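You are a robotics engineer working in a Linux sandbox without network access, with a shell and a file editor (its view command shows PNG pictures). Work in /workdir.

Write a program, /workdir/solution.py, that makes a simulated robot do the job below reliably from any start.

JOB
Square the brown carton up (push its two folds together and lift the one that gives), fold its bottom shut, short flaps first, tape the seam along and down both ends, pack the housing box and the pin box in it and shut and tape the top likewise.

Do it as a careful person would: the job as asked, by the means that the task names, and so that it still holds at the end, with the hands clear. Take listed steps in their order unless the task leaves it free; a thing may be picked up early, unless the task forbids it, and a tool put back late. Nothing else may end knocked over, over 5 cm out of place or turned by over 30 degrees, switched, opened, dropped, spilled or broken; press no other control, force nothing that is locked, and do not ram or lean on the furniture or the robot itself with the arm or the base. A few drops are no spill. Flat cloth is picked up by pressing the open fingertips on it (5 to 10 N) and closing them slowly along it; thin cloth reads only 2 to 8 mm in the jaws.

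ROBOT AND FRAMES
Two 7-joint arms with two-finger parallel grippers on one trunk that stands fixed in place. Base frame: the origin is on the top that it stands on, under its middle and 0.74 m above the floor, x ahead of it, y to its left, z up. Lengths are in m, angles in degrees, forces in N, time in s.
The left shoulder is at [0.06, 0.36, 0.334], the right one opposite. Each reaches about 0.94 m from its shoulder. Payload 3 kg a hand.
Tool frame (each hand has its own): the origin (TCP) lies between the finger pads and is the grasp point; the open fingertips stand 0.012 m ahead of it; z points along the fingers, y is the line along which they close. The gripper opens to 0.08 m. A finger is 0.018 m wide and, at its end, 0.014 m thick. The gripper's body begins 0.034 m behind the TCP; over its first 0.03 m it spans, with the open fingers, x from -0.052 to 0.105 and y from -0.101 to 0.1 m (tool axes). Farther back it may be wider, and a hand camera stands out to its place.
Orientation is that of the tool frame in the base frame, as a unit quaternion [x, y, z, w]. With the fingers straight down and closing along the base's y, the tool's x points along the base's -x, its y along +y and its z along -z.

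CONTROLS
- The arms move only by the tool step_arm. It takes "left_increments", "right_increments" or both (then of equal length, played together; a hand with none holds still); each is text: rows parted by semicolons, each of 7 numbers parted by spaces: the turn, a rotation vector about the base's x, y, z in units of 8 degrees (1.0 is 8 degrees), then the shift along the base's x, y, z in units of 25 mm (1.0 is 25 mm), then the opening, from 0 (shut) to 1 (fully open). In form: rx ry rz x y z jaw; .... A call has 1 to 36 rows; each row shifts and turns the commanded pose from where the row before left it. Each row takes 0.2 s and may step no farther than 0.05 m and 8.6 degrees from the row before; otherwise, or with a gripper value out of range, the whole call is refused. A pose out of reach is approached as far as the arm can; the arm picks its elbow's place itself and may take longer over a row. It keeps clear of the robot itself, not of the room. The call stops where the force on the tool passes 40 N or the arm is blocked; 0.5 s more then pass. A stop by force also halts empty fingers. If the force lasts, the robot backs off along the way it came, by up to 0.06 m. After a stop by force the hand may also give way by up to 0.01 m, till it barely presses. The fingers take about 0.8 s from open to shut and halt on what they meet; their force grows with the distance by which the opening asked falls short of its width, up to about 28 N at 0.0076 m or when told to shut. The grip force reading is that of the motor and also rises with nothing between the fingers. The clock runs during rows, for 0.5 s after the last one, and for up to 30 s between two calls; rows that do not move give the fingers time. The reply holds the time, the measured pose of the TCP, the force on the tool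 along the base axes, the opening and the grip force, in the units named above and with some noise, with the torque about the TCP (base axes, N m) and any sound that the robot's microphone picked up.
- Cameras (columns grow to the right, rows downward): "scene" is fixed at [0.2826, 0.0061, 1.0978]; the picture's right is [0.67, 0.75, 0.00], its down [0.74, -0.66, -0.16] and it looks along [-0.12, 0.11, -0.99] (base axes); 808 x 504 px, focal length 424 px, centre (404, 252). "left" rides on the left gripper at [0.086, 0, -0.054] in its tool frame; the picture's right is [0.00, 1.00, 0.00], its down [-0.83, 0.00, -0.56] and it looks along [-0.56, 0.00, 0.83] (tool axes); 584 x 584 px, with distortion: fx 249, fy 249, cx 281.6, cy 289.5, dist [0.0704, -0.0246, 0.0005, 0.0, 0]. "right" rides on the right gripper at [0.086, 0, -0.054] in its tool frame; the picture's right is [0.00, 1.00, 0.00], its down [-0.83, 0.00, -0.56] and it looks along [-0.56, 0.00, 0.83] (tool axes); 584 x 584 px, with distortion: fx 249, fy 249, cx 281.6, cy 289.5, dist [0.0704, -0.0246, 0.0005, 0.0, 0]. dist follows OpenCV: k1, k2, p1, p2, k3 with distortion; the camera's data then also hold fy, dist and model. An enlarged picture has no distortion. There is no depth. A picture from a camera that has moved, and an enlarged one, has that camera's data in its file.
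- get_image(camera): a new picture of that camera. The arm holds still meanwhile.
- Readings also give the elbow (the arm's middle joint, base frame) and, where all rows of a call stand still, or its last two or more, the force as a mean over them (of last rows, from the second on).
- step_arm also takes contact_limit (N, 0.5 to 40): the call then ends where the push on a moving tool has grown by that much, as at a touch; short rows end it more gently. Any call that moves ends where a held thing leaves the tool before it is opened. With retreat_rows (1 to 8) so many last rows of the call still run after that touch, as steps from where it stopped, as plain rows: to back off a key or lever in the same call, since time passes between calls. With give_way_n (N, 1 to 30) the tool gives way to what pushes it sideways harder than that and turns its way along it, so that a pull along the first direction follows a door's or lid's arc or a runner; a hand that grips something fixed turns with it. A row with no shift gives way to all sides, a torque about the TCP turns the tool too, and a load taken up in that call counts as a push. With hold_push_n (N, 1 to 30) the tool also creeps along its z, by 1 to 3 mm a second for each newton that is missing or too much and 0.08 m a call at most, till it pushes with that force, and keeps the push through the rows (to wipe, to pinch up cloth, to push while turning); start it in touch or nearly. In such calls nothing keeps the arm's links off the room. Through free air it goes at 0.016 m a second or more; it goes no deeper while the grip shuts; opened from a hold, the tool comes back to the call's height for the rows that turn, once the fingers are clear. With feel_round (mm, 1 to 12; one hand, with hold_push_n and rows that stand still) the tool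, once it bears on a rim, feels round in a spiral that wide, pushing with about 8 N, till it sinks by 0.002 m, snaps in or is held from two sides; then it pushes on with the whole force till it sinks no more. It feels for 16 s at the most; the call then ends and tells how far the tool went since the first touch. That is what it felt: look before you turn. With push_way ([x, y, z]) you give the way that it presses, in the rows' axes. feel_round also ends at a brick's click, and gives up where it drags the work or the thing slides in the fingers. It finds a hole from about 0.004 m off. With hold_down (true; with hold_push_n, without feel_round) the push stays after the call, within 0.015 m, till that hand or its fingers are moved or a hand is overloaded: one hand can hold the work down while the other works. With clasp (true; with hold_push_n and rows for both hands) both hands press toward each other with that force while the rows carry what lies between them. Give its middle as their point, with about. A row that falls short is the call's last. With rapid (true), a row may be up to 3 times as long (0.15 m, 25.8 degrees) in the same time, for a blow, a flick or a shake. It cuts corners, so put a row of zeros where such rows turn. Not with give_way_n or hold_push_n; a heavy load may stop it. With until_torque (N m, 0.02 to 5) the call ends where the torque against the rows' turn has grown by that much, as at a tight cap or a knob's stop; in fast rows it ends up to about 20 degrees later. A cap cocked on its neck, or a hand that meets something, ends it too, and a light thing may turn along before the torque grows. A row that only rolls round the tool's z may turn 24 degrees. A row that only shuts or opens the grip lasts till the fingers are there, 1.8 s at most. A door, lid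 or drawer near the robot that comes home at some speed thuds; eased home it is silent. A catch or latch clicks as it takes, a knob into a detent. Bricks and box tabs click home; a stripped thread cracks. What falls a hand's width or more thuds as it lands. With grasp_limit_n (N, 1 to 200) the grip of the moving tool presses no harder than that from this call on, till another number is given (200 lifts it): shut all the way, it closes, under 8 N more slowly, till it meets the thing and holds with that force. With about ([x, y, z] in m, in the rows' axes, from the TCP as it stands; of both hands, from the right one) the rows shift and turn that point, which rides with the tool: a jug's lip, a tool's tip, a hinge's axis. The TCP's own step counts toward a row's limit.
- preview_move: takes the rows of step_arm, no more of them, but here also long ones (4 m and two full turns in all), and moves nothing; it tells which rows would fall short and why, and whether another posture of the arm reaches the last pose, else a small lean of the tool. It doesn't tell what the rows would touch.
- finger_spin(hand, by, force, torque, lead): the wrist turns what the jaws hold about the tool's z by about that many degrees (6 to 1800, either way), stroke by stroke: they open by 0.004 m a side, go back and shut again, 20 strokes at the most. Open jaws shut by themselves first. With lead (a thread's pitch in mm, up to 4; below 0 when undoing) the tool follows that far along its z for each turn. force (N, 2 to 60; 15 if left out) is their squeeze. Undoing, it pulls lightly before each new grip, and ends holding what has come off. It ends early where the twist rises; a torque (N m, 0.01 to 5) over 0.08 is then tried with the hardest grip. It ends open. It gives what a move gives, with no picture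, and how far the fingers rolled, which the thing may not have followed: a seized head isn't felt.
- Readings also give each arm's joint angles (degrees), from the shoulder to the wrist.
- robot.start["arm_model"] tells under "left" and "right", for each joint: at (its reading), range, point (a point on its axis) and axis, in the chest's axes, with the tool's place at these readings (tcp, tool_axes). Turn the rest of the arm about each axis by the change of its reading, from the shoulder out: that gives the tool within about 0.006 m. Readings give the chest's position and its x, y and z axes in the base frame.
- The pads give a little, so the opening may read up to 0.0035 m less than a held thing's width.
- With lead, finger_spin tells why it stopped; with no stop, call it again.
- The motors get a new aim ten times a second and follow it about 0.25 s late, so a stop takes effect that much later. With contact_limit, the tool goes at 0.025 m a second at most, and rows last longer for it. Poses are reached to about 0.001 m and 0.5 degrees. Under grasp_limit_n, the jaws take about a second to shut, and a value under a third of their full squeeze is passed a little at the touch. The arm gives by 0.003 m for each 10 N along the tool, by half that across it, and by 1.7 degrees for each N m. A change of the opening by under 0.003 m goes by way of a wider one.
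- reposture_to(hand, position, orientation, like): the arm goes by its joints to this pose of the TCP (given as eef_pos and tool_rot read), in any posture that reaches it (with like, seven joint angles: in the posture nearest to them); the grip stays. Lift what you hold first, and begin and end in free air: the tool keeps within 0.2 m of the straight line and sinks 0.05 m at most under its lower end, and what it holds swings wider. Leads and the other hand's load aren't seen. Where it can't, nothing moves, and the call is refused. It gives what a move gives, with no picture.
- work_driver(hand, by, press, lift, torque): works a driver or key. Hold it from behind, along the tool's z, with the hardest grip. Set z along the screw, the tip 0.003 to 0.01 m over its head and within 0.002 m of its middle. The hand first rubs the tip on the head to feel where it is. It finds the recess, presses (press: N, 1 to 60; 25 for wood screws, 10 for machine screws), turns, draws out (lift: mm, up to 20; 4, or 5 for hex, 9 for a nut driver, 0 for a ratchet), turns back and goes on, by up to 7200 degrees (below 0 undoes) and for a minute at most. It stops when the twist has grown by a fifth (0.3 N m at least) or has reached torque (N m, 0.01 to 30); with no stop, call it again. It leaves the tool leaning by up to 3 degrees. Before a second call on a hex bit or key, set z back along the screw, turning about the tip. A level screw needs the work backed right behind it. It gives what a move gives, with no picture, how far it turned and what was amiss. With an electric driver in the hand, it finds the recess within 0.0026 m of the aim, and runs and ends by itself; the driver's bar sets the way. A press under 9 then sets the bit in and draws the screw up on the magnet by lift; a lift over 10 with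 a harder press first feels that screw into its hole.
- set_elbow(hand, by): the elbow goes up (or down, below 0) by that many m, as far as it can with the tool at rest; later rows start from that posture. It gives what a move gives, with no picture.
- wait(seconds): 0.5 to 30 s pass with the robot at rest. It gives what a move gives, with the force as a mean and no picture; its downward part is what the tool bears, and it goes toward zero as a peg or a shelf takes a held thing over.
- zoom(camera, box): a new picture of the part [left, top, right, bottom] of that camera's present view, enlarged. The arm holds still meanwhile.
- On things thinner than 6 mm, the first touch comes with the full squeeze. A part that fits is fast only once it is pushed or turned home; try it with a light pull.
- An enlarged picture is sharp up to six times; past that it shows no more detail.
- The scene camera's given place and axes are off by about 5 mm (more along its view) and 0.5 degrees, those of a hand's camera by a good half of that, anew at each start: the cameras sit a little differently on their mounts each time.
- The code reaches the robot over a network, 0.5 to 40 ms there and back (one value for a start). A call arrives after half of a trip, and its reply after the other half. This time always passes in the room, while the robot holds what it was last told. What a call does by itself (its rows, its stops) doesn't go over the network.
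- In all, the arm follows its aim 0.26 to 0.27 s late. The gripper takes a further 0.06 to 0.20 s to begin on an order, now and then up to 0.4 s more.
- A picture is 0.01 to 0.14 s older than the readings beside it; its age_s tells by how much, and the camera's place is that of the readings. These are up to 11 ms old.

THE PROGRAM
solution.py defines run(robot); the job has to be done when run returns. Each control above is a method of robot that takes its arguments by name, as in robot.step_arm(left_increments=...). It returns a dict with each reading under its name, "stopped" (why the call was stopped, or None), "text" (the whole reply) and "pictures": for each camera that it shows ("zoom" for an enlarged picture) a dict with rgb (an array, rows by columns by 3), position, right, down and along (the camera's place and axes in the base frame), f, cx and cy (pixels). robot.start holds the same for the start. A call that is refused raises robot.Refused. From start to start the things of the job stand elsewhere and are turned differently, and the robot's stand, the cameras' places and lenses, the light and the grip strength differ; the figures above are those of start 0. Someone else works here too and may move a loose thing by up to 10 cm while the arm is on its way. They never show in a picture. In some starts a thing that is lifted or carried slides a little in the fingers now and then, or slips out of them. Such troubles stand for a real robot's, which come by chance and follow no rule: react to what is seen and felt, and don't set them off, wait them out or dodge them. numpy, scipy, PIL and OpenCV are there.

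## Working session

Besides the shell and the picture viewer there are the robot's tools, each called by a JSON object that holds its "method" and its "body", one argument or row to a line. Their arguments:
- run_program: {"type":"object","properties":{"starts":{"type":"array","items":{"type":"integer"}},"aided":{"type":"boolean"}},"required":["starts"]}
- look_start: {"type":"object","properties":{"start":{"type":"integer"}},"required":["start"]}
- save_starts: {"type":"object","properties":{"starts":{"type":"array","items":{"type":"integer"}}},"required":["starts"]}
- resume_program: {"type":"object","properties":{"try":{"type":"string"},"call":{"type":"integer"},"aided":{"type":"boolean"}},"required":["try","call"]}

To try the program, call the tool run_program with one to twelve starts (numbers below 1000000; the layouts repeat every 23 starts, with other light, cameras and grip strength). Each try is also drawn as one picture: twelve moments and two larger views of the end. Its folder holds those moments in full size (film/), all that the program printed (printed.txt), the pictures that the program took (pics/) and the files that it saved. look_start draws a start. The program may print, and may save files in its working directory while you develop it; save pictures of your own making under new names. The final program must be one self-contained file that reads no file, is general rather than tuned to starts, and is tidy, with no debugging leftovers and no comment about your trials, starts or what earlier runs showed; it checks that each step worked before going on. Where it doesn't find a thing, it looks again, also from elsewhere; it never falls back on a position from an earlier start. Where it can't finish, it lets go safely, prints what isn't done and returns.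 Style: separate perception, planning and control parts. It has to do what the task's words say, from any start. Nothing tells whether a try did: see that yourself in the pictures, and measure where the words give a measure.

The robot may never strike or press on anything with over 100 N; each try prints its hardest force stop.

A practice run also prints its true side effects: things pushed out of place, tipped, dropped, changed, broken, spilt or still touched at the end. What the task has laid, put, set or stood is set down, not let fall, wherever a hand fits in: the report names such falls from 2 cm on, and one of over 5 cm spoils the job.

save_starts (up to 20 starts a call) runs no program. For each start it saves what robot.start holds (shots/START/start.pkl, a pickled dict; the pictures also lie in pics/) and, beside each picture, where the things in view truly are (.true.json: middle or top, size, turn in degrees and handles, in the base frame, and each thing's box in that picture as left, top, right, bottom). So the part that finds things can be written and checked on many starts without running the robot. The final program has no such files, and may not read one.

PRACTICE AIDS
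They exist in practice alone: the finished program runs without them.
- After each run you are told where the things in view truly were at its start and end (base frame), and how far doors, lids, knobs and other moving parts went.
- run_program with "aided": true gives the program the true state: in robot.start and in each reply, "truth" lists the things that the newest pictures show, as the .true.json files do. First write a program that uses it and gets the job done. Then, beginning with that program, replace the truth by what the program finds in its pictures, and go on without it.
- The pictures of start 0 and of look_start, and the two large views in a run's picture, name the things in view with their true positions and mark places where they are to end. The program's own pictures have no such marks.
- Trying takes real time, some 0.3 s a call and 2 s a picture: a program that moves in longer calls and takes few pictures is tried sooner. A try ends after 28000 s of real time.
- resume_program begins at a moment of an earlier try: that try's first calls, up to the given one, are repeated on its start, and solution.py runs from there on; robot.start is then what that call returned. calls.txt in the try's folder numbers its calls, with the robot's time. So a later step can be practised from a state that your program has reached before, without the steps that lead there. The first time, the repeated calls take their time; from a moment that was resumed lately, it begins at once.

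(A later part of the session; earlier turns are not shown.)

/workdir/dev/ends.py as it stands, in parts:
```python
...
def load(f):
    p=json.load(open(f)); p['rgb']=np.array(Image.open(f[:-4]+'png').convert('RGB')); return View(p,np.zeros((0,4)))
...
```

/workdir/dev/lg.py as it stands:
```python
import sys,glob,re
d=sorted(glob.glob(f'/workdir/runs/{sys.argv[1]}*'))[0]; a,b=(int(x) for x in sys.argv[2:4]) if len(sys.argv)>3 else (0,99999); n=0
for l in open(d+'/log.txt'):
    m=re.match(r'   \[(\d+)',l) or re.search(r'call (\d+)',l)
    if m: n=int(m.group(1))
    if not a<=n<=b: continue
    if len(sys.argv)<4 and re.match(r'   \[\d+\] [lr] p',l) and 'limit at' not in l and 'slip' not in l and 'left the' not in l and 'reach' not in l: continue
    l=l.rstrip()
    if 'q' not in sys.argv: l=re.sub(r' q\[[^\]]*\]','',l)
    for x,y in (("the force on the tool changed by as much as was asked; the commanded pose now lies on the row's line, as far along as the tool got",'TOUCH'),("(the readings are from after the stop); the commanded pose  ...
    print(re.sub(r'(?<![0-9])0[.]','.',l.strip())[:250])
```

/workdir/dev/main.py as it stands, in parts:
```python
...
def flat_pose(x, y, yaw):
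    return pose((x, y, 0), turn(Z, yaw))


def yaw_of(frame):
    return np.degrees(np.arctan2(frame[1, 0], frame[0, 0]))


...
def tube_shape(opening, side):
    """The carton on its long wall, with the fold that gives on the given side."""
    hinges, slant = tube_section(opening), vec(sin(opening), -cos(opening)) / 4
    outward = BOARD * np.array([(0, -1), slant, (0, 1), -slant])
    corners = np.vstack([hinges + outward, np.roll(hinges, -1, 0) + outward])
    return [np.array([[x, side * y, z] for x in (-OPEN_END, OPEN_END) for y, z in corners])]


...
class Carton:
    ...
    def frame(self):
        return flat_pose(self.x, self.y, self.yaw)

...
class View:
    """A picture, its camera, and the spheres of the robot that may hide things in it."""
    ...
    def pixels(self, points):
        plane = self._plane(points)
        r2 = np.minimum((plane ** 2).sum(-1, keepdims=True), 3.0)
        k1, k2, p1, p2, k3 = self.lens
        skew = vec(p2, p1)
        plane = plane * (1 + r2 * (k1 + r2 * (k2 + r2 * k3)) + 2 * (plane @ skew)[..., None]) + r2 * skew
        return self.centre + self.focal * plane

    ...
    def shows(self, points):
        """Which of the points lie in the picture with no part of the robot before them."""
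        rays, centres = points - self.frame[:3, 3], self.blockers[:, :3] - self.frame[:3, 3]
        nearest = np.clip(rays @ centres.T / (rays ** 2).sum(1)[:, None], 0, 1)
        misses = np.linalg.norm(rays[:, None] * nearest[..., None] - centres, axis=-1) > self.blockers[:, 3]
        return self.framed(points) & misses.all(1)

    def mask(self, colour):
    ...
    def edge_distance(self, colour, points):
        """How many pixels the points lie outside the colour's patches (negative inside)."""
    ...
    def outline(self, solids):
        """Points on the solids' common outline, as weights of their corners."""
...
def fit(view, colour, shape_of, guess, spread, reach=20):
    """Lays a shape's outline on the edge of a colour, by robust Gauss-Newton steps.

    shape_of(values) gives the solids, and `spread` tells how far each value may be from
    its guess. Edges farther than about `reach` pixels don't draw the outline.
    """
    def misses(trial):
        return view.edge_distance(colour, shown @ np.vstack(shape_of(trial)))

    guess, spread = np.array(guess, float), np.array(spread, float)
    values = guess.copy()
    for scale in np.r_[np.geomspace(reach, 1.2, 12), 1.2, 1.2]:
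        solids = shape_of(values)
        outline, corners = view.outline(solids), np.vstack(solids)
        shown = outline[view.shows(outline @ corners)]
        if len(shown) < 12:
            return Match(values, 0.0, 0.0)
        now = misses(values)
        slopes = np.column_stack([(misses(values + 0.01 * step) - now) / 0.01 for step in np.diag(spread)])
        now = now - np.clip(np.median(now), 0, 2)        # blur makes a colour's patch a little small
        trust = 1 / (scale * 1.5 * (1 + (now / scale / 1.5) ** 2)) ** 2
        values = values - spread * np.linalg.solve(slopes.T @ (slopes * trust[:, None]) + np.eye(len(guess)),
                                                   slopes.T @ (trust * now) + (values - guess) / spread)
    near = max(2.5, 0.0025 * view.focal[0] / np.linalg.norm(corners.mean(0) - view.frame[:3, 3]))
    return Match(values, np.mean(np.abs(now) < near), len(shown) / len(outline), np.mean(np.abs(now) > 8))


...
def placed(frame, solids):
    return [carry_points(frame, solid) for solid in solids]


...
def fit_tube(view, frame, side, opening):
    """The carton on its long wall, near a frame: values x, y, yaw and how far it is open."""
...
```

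```bash
cd /workdir; python3 dev/lg.py 106_start45 | cut -c1-220 | grep -v find_box | sed -n '/== 2/,/While/p' | tail -42; grep -h fit_tube runs/10[016]*/log.txt | cut -c1-110; ls runs/106_start45/*.pkl
```

```text
== 2 square the carton up call 68 t 143
[77|pic13] find_flat_carton [.114,.202,-.494] a.69 v.67 |
[88|pic14] find_flat_carton [.204,.046,-7.706] a.71 v.98 |
[110|pic15] find_flat_carton [.205,.03,-.054] a.72 v.96 |
[153|pic16] fit_tube [.214,.027,-2.763,104.22] a.87 v1.00 |
While trying to square the carton up: the carton does not stay square.
   [129|pic15] fit_tube [0.205, 0.001, 4.808, 93.511] a0.91 v0.88 | 
   [144|pic15] fit_tube [0.207, 0.003, 4.593, 93.946] a0.91 v0.88 | 
   [125|pic14] fit_tube [0.213, 0.005, -6.04, 94.453] a0.93 v0.88 | 
   [249|pic50] fit_tube [0.21, 0.005, -4.512, 94.187] a0.90 v0.88 | 
   [153|pic15] fit_tube [0.212, 0.001, 3.953, 93.349] a0.91 v0.88 | 
   [127|pic14] fit_tube [0.212, 0.001, 4.034, 93.763] a0.93 v0.88 | 
   [127|pic14] fit_tube [0.21, 0.003, 3.274, 93.778] a0.94 v0.88 | 
   [151|pic15] fit_tube [0.214, 0.003, 3.513, 93.704] a0.93 v0.88 | 
   [151|pic16] fit_tube [0.209, 0.005, 3.502, 93.308] a0.93 v0.88 | 
   [175|pic21] fit_tube [0.216, 0.002, 2.814, 93.406] a0.93 v0.90 | 
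   [147|pic16] fit_tube [0.216, -0.008, 4.027, 96.7] a0.93 v1.00 | 
   [152|pic16] fit_tube [0.208, 0.002, -4.003, 94.426] a0.90 v0.88 | 
   [160|pic16] fit_tube [0.212, 0.002, -3.928, 94.401] a0.90 v0.95 | 
   [155|pic16] fit_tube [0.21, 0.002, -4.214, 94.926] a0.72 v0.88 | 
   [142|pic15] fit_tube [0.216, -0.003, 3.668, 96.574] a0.90 v1.00 | 
   [153|pic16] fit_tube [0.214, 0.027, -2.763, 104.22] a0.87 v1.00 | 
   [161|pic18] fit_tube [0.214, 0.035, -2.851, 107.147] a0.85 v1.00 | 
   [170|pic20] fit_tube [0.214, 0.034, -2.711, 107.062] a0.87 v1.00 | 
   [179|pic22] fit_tube [0.214, 0.034, -2.819, 106.68] a0.88 v1.00 | 
   [188|pic24] fit_tube [0.214, 0.034, -2.847, 106.933] a0.88 v1.00 | 
   [197|pic26] fit_tube [0.214, 0.034, -2.788, 106.814] a0.87 v1.00 | 
   [206|pic28] fit_tube [0.214, 0.034, -2.854, 106.836] a0.87 v1.00 | 
   [215|pic30] fit_tube [0.214, 0.032, -2.848, 106.254] a0.89 v1.00 | 
runs/106_start45/fit_0153.pkl
runs/106_start45/fit_0161.pkl
runs/106_start45/fit_0170.pkl
runs/106_start45/fit_0179.pkl
runs/106_start45/fit_0188.pkl
runs/106_start45/fit_0197.pkl
runs/106_start45/fit_0206.pkl
runs/106_start45/fit_0215.pkl
runs/106_start45/state_0.pkl
runs/106_start45/state_1.pkl
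runs/106_start45/state_2.pkl
```

```bash
cd /workdir; cat > dev/tubefit.py <<'E'
import sys,pickle,glob; sys.path.insert(0,'/workdir/dev')
from main import *
from PIL import Image
def loadfit(f):
    name,(rgb,frame,focal,centre,lens,blockers),args,truth=pickle.load(open(f,'rb'))
    v=View(dict(rgb=rgb,position=frame[:3,3],right=frame[:3,0],down=frame[:3,1],along=frame[:3,2],f=focal[0],fy=focal[1],cx=centre[0],cy=centre[1],dist=lens),blockers)
    return name,v,args
def draw(v,solids,im,col):
    o=v.outline(solids)@np.vstack(solids)
    for p,s in zip(v.pixels(o),v.shows(o)): cv2.circle(im,tuple(int(x) for x in p),1,col if s else (0,0,0),-1)
if __name__=='__main__':
    ims=[]
    for f in sys.argv[1:]:
        name,v,a=loadfit(f); m=fit_tube(v,*a); print(f,v.frame[:3,3].round(3),m.values.round(3),m.agreement)
        im=v.rgb.copy(); im[cv2.Canny(v.mask('brown')*255,10,20)>0]=(0,255,0)
        draw(v,placed(flat_pose(*m.values[:3]),tube_shape(m.values[3],a[1])),im,(255,0,0)); ims.append(im)
    Image.fromarray(np.hstack(ims)).save('/workdir/view/a.png')
E
python3 dev/tubefit.py runs/106_start45/fit_0153.pkl runs/106_start43/fit_0155.pkl $(ls runs/106_start41/fit_0152.pkl 2>/dev/null) 2>&1 | tail -5; ls runs/106_start4[1234]/fit_01[3-6]*
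```

```text
runs/106_start45/fit_0153.pkl [0.417 0.007 0.444] [ 2.1400e-01  2.7000e-02 -2.7630e+00  1.0422e+02] 0.87248322147651
runs/106_start43/fit_0155.pkl [ 0.455 -0.032  0.444] [ 2.1000e-01  2.0000e-03 -4.2140e+00  9.4926e+01] 0.725
runs/106_start41/fit_0152.pkl [ 0.457 -0.034  0.444] [ 2.0800e-01  2.0000e-03 -4.0030e+00  9.4426e+01] 0.9
runs/106_start41/fit_0152.pkl
runs/106_start42/fit_0160.pkl
runs/106_start43/fit_0155.pkl
runs/106_start44/fit_0142.pkl
runs/106_start44/fit_0161.pkl
runs/106_start44/fit_0163.pkl
```

View /workdir/view/a.png

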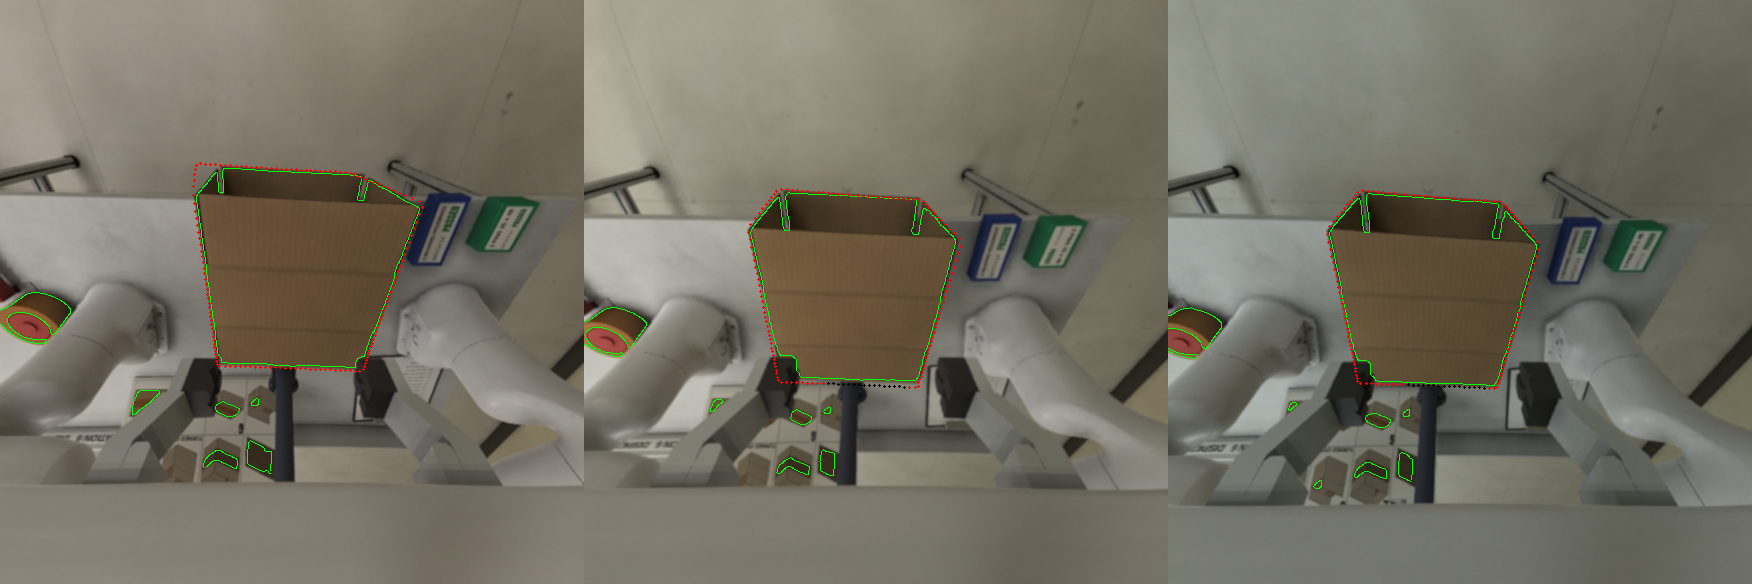

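```bash
cd /workdir; cat > /tmp/t1.py <<'E'
import sys; sys.path.insert(0,'/workdir/dev')
from tubefit import *
np.set_printoptions(precision=4,suppress=True)
for f in ['runs/106_start45/fit_0153.pkl','runs/106_start45/fit_0215.pkl','runs/106_start44/fit_0142.pkl']:
    name,v,(frame,side,opening)=loadfit(f); print(f,frame[:2,3],yaw_of(frame),opening)
    so=lambda values: placed(flat_pose(*values[:3]), tube_shape(values[3], side))
    for reach in (40,20,8):
        for g in ((*frame[:2,3],yaw_of(frame),90),(0.212,-0.005,-3*side,93.6),(0.21,0.02,0,80),(0.21,-0.02,0,100)):
            m=fit(v,'brown',so,g,(0.04,0.04,15,10),reach); print(reach,np.array(g),m.values,round(m.agreement,2),round(m.stray,2))
E
python3 /tmp/t1.py
```

```text
runs/106_start45/fit_0153.pkl [0.2051 0.0052] -0.05391564048651604 90
40 [ 0.2051  0.0052 -0.0539 90.    ] [  0.2137   0.0273  -2.7633 104.22  ] 0.87 0.04
40 [ 0.212 -0.005 -3.    93.6  ] [  0.2139   0.0308  -2.7904 105.4017] 0.87 0.04
40 [ 0.21  0.02  0.   80.  ] [ 0.2119  0.0071 -3.1133 97.5579] 0.59 0.01
40 [  0.21  -0.02   0.   100.  ] [  0.214    0.0329  -2.8029 106.1147] 0.87 0.05
20 [ 0.2051  0.0052 -0.0539 90.    ] [  0.214    0.0317  -2.7957 105.7083] 0.86 0.05
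20 [ 0.212 -0.005 -3.    93.6  ] [  0.214    0.0317  -2.7964 105.7228] 0.86 0.05
20 [ 0.21  0.02  0.   80.  ] [  0.2129   0.0162  -2.8753 100.5635] 0.66 0.01
20 [  0.21  -0.02   0.   100.  ] [  0.214    0.0333  -2.8058 106.2621] 0.86 0.05
8 [ 0.2051  0.0052 -0.0539 90.    ] [  0.214    0.0334  -2.8085 106.2809] 0.87 0.05
8 [ 0.212 -0.005 -3.    93.6  ] [  0.214    0.0334  -2.8097 106.2986] 0.87 0.05
8 [ 0.21  0.02  0.   80.  ] [ 0.2109 -0.0195 -2.7634 72.7231] 0.39 0.54
8 [  0.21  -0.02   0.   100.  ] [  0.214    0.0336  -2.8124 106.3652] 0.87 0.05
runs/106_start45/fit_0215.pkl [0.2143 0.0342] -2.853959745796476 106.8360438446511
40 [ 0.2143  0.0342 -2.854  90.    ] [  0.2142   0.0313  -2.8361 105.9434] 0.89 0.04
40 [ 0.212 -0.005 -3.    93.6  ] [  0.2142   0.0301  -2.8183 105.5332] 0.89 0.04
40 [ 0.21  0.02  0.   80.  ] [  0.2131   0.0152  -2.8049 100.6726] 0.71 0.01
40 [  0.21  -0.02   0.   100.  ] [  0.2142   0.0313  -2.8337 105.9458] 0.89 0.04
20 [ 0.2143  0.0342 -2.854  90.    ] [  0.2142   0.0315  -2.8451 106.0144] 0.89 0.05
20 [ 0.212 -0.005 -3.    93.6  ] [  0.2142   0.0312  -2.8382 105.9003] 0.89 0.04
20 [ 0.21  0.02  0.   80.  ] [  0.2138   0.0245  -2.6858 103.6818] 0.87 0.03
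20 [  0.21  -0.02   0.   100.  ] [  0.2142   0.0315  -2.8424 106.014 ] 0.89 0.05
8 [ 0.2143  0.0342 -2.854  90.    ] [  0.2142   0.0317  -2.8528 106.0688] 0.89 0.05
8 [ 0.212 -0.005 -3.    93.6  ] [  0.2142   0.0315  -2.8478 106.0173] 0.89 0.05
8 [ 0.21  0.02  0.   80.  ] [ 0.2113 -0.0099 -2.9353 91.0026] 0.48 0.0
8 [  0.21  -0.02   0.   100.  ] [  0.2142   0.0317  -2.8497 106.06  ] 0.89 0.05
runs/106_start44/fit_0142.pkl [ 0.2071 -0.0035] -0.337100447543777 90
40 [ 0.2071 -0.0035 -0.3371 90.    ] [ 0.2157 -0.0027  3.6679 96.5737] 0.9 0.0
40 [ 0.212 -0.005  3.    93.6  ] [ 0.2158 -0.0041  3.6539 97.0366] 0.91 0.0
40 [ 0.21  0.02  0.   80.  ] [ 0.215   0.0124  3.6603 91.515 ] 0.86 0.01
40 [  0.21  -0.02   0.   100.  ] [ 0.2159 -0.0064  3.6347 97.8117] 0.91 0.0
20 [ 0.2071 -0.0035 -0.3371 90.    ] [ 0.2157 -0.0032  3.6634 96.7513] 0.91 0.0
20 [ 0.212 -0.005  3.    93.6  ] [ 0.2158 -0.0047  3.6449 97.2687] 0.91 0.0
20 [ 0.21  0.02  0.   80.  ] [ 0.2151  0.0084  3.672  92.861 ] 0.88 0.0
20 [  0.21  -0.02   0.   100.  ] [ 0.2159 -0.0064  3.6346 97.836 ] 0.91 0.0
8 [ 0.2071 -0.0035 -0.3371 90.    ] [ 0.2159 -0.005   3.639  97.3641] 0.9 0.0
8 [ 0.212 -0.005  3.    93.6  ] [ 0.2159 -0.0059  3.6397 97.6651] 0.91 0.0
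8 [ 0.21  0.02  0.   80.  ] [ 0.2152  0.0062  3.6775 93.6049] 0.89 0.0
8 [  0.21  -0.02   0.   100.  ] [ 0.216  -0.0066  3.6302 97.8996] 0.91 0.01
```

```bash
cd /workdir; cat > /tmp/t2.py <<'E'
import sys; sys.path.insert(0,'/workdir/dev')
from tubefit import *
import main,inspect
np.set_printoptions(precision=4,suppress=True)
src=inspect.getsource(main.fit)
variants={}
for c in (2,3,5):
    ns=dict(main.__dict__); exec(src.replace('np.median(now), 0, 2)',f'np.median(now), 0, {c})'),ns); variants[c]=ns['fit']
for f in sorted(glob.glob('runs/09*/fit_0[01]*.pkl')+glob.glob('runs/10*/fit_0[012]*.pkl')):
    if pickle.load(open(f,'rb'))[0]!='fit_tube': continue
    name,v,(frame,side,opening)=loadfit(f)
    so=lambda values: placed(flat_pose(*values[:3]), tube_shape(values[3], side))
    out=[]
    for c,ff in variants.items():
        m=ff(v,'brown',so,(*frame[:2,3],yaw_of(frame),90),(0.04,0.04,15,10),40)
        S=so(m.values); o=v.outline(S)@np.vstack(S); o=o[v.shows(o)]
        out.append(f'{m.values[1]*side:.3f} {m.values[3]:.1f} a{m.agreement:.2f} med{np.median(v.edge_distance("brown",o)):.1f}')
    print(f[5:],v.frame[:3,3].round(2),' | '.join(out))
E
python3 /tmp/t2.py
```

```text
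091_start34/fit_0152.pkl [0.46 0.03 0.44] 0.000 93.8 a0.90 med2.4 | -0.002 93.1 a0.92 med2.5 | -0.002 93.1 a0.92 med2.5
091_start36/fit_0157.pkl [0.46 0.03 0.44] -0.009 93.5 a0.91 med2.1 | -0.009 93.4 a0.91 med2.1 | -0.009 93.4 a0.91 med2.1
091_start39/fit_0152.pkl [ 0.46 -0.03  0.44] -0.002 94.0 a0.93 med1.0 | -0.002 94.0 a0.93 med1.0 | -0.002 94.0 a0.93 med1.0
091_start47/fit_0151.pkl [0.42 0.   0.44] 0.006 96.8 a0.93 med2.2 | -0.001 94.6 a0.95 med2.5 | -0.001 94.6 a0.95 med2.5
100_start105/fit_0129.pkl [0.46 0.03 0.44] -0.001 93.5 a0.91 med2.1 | -0.001 93.5 a0.91 med2.1 | -0.001 93.5 a0.91 med2.1
100_start118/fit_0144.pkl [0.46 0.03 0.44] -0.003 93.9 a0.91 med2.5 | -0.004 93.5 a0.91 med2.8 | -0.004 93.5 a0.91 med2.8
100_start131/fit_0125.pkl [ 0.46 -0.03  0.44] 0.005 94.5 a0.93 med1.7 | 0.005 94.5 a0.93 med1.7 | 0.005 94.5 a0.93 med1.7
100_start62/fit_0249.pkl [ 0.46 -0.03  0.44] 0.005 94.2 a0.90 med2.1 | 0.005 94.1 a0.91 med2.2 | 0.005 94.1 a0.91 med2.2
101_start33/fit_0153.pkl [0.46 0.03 0.44] -0.001 93.3 a0.91 med1.7 | -0.001 93.3 a0.91 med1.7 | -0.001 93.3 a0.91 med1.7
101_start35/fit_0127.pkl [0.45 0.02 0.44] -0.001 93.8 a0.93 med0.8 | -0.001 93.8 a0.93 med0.8 | -0.001 93.8 a0.93 med0.8
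101_start48/fit_0127.pkl [0.46 0.03 0.44] -0.003 93.8 a0.94 med1.4 | -0.003 93.8 a0.94 med1.4 | -0.003 93.8 a0.94 med1.4
101_start74/fit_0151.pkl [0.46 0.03 0.44] -0.003 93.7 a0.93 med1.6 | -0.003 93.7 a0.93 med1.6 | -0.003 93.7 a0.93 med1.6
106_start26/fit_0151.pkl [0.45 0.03 0.44] -0.005 93.3 a0.93 med0.7 | -0.005 93.3 a0.93 med0.7 | -0.005 93.3 a0.93 med0.7
106_start32/fit_0175.pkl [0.46 0.03 0.44] -0.002 93.4 a0.93 med1.8 | -0.002 93.4 a0.93 med1.8 | -0.002 93.4 a0.93 med1.8
106_start37/fit_0147.pkl [ 0.42 -0.01  0.44] 0.008 96.7 a0.93 med2.1 | -0.004 92.7 a0.92 med2.5 | -0.004 92.7 a0.92 med2.5
106_start41/fit_0152.pkl [ 0.46 -0.03  0.44] 0.002 94.4 a0.90 med2.2 | 0.001 94.3 a0.91 med2.3 | 0.001 94.3 a0.91 med2.3
106_start42/fit_0160.pkl [0.42 0.   0.44] 0.002 94.4 a0.90 med2.4 | -0.003 92.8 a0.89 med2.5 | -0.003 92.8 a0.89 med2.5
106_start43/fit_0155.pkl [ 0.46 -0.03  0.44] 0.006 96.3 a0.72 med3.0 | 0.002 95.0 a0.86 med3.6 | -0.002 93.6 a0.89 med4.0
106_start44/fit_0142.pkl [ 0.42 -0.    0.44] 0.003 96.6 a0.90 med2.2 | -0.009 92.6 a0.91 med2.6 | -0.009 92.6 a0.91 med2.6
106_start45/fit_0153.pkl [0.42 0.01 0.44] 0.027 104.2 a0.87 med2.5 | 0.017 100.4 a0.87 med3.4 | 0.001 95.0 a0.89 med4.2
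106_start45/fit_0161.pkl [ 0.42 -0.03  0.44] 0.033 106.5 a0.86 med2.2 | 0.020 102.0 a0.89 med3.2 | -0.003 94.4 a0.87 med4.4
106_start45/fit_0170.pkl [ 0.42 -0.03  0.44] 0.033 106.6 a0.88 med2.2 | 0.019 101.9 a0.91 med3.2 | 0.001 95.8 a0.90 med4.2
106_start45/fit_0179.pkl [ 0.42 -0.03  0.44] 0.033 106.4 a0.87 med2.2 | 0.019 101.5 a0.91 med3.3 | 0.001 95.4 a0.90 med4.2
106_start45/fit_0188.pkl [ 0.42 -0.03  0.44] 0.033 106.4 a0.88 med2.2 | 0.020 101.9 a0.91 med3.2 | -0.001 94.9 a0.90 med4.3
106_start45/fit_0197.pkl [ 0.42 -0.03  0.44] 0.032 106.2 a0.88 med2.2 | 0.017 101.2 a0.90 med3.3 | 0.002 96.0 a0.91 med4.1
106_start45/fit_0206.pkl [ 0.42 -0.03  0.44] 0.033 106.4 a0.88 med2.2 | 0.020 101.8 a0.91 med3.2 | 0.003 96.2 a0.91 med4.1
106_start45/fit_0215.pkl [ 0.42 -0.03  0.44] 0.031 105.9 a0.89 med2.2 | 0.018 101.3 a0.91 med3.2 | -0.000 95.2 a0.89 med4.1
```

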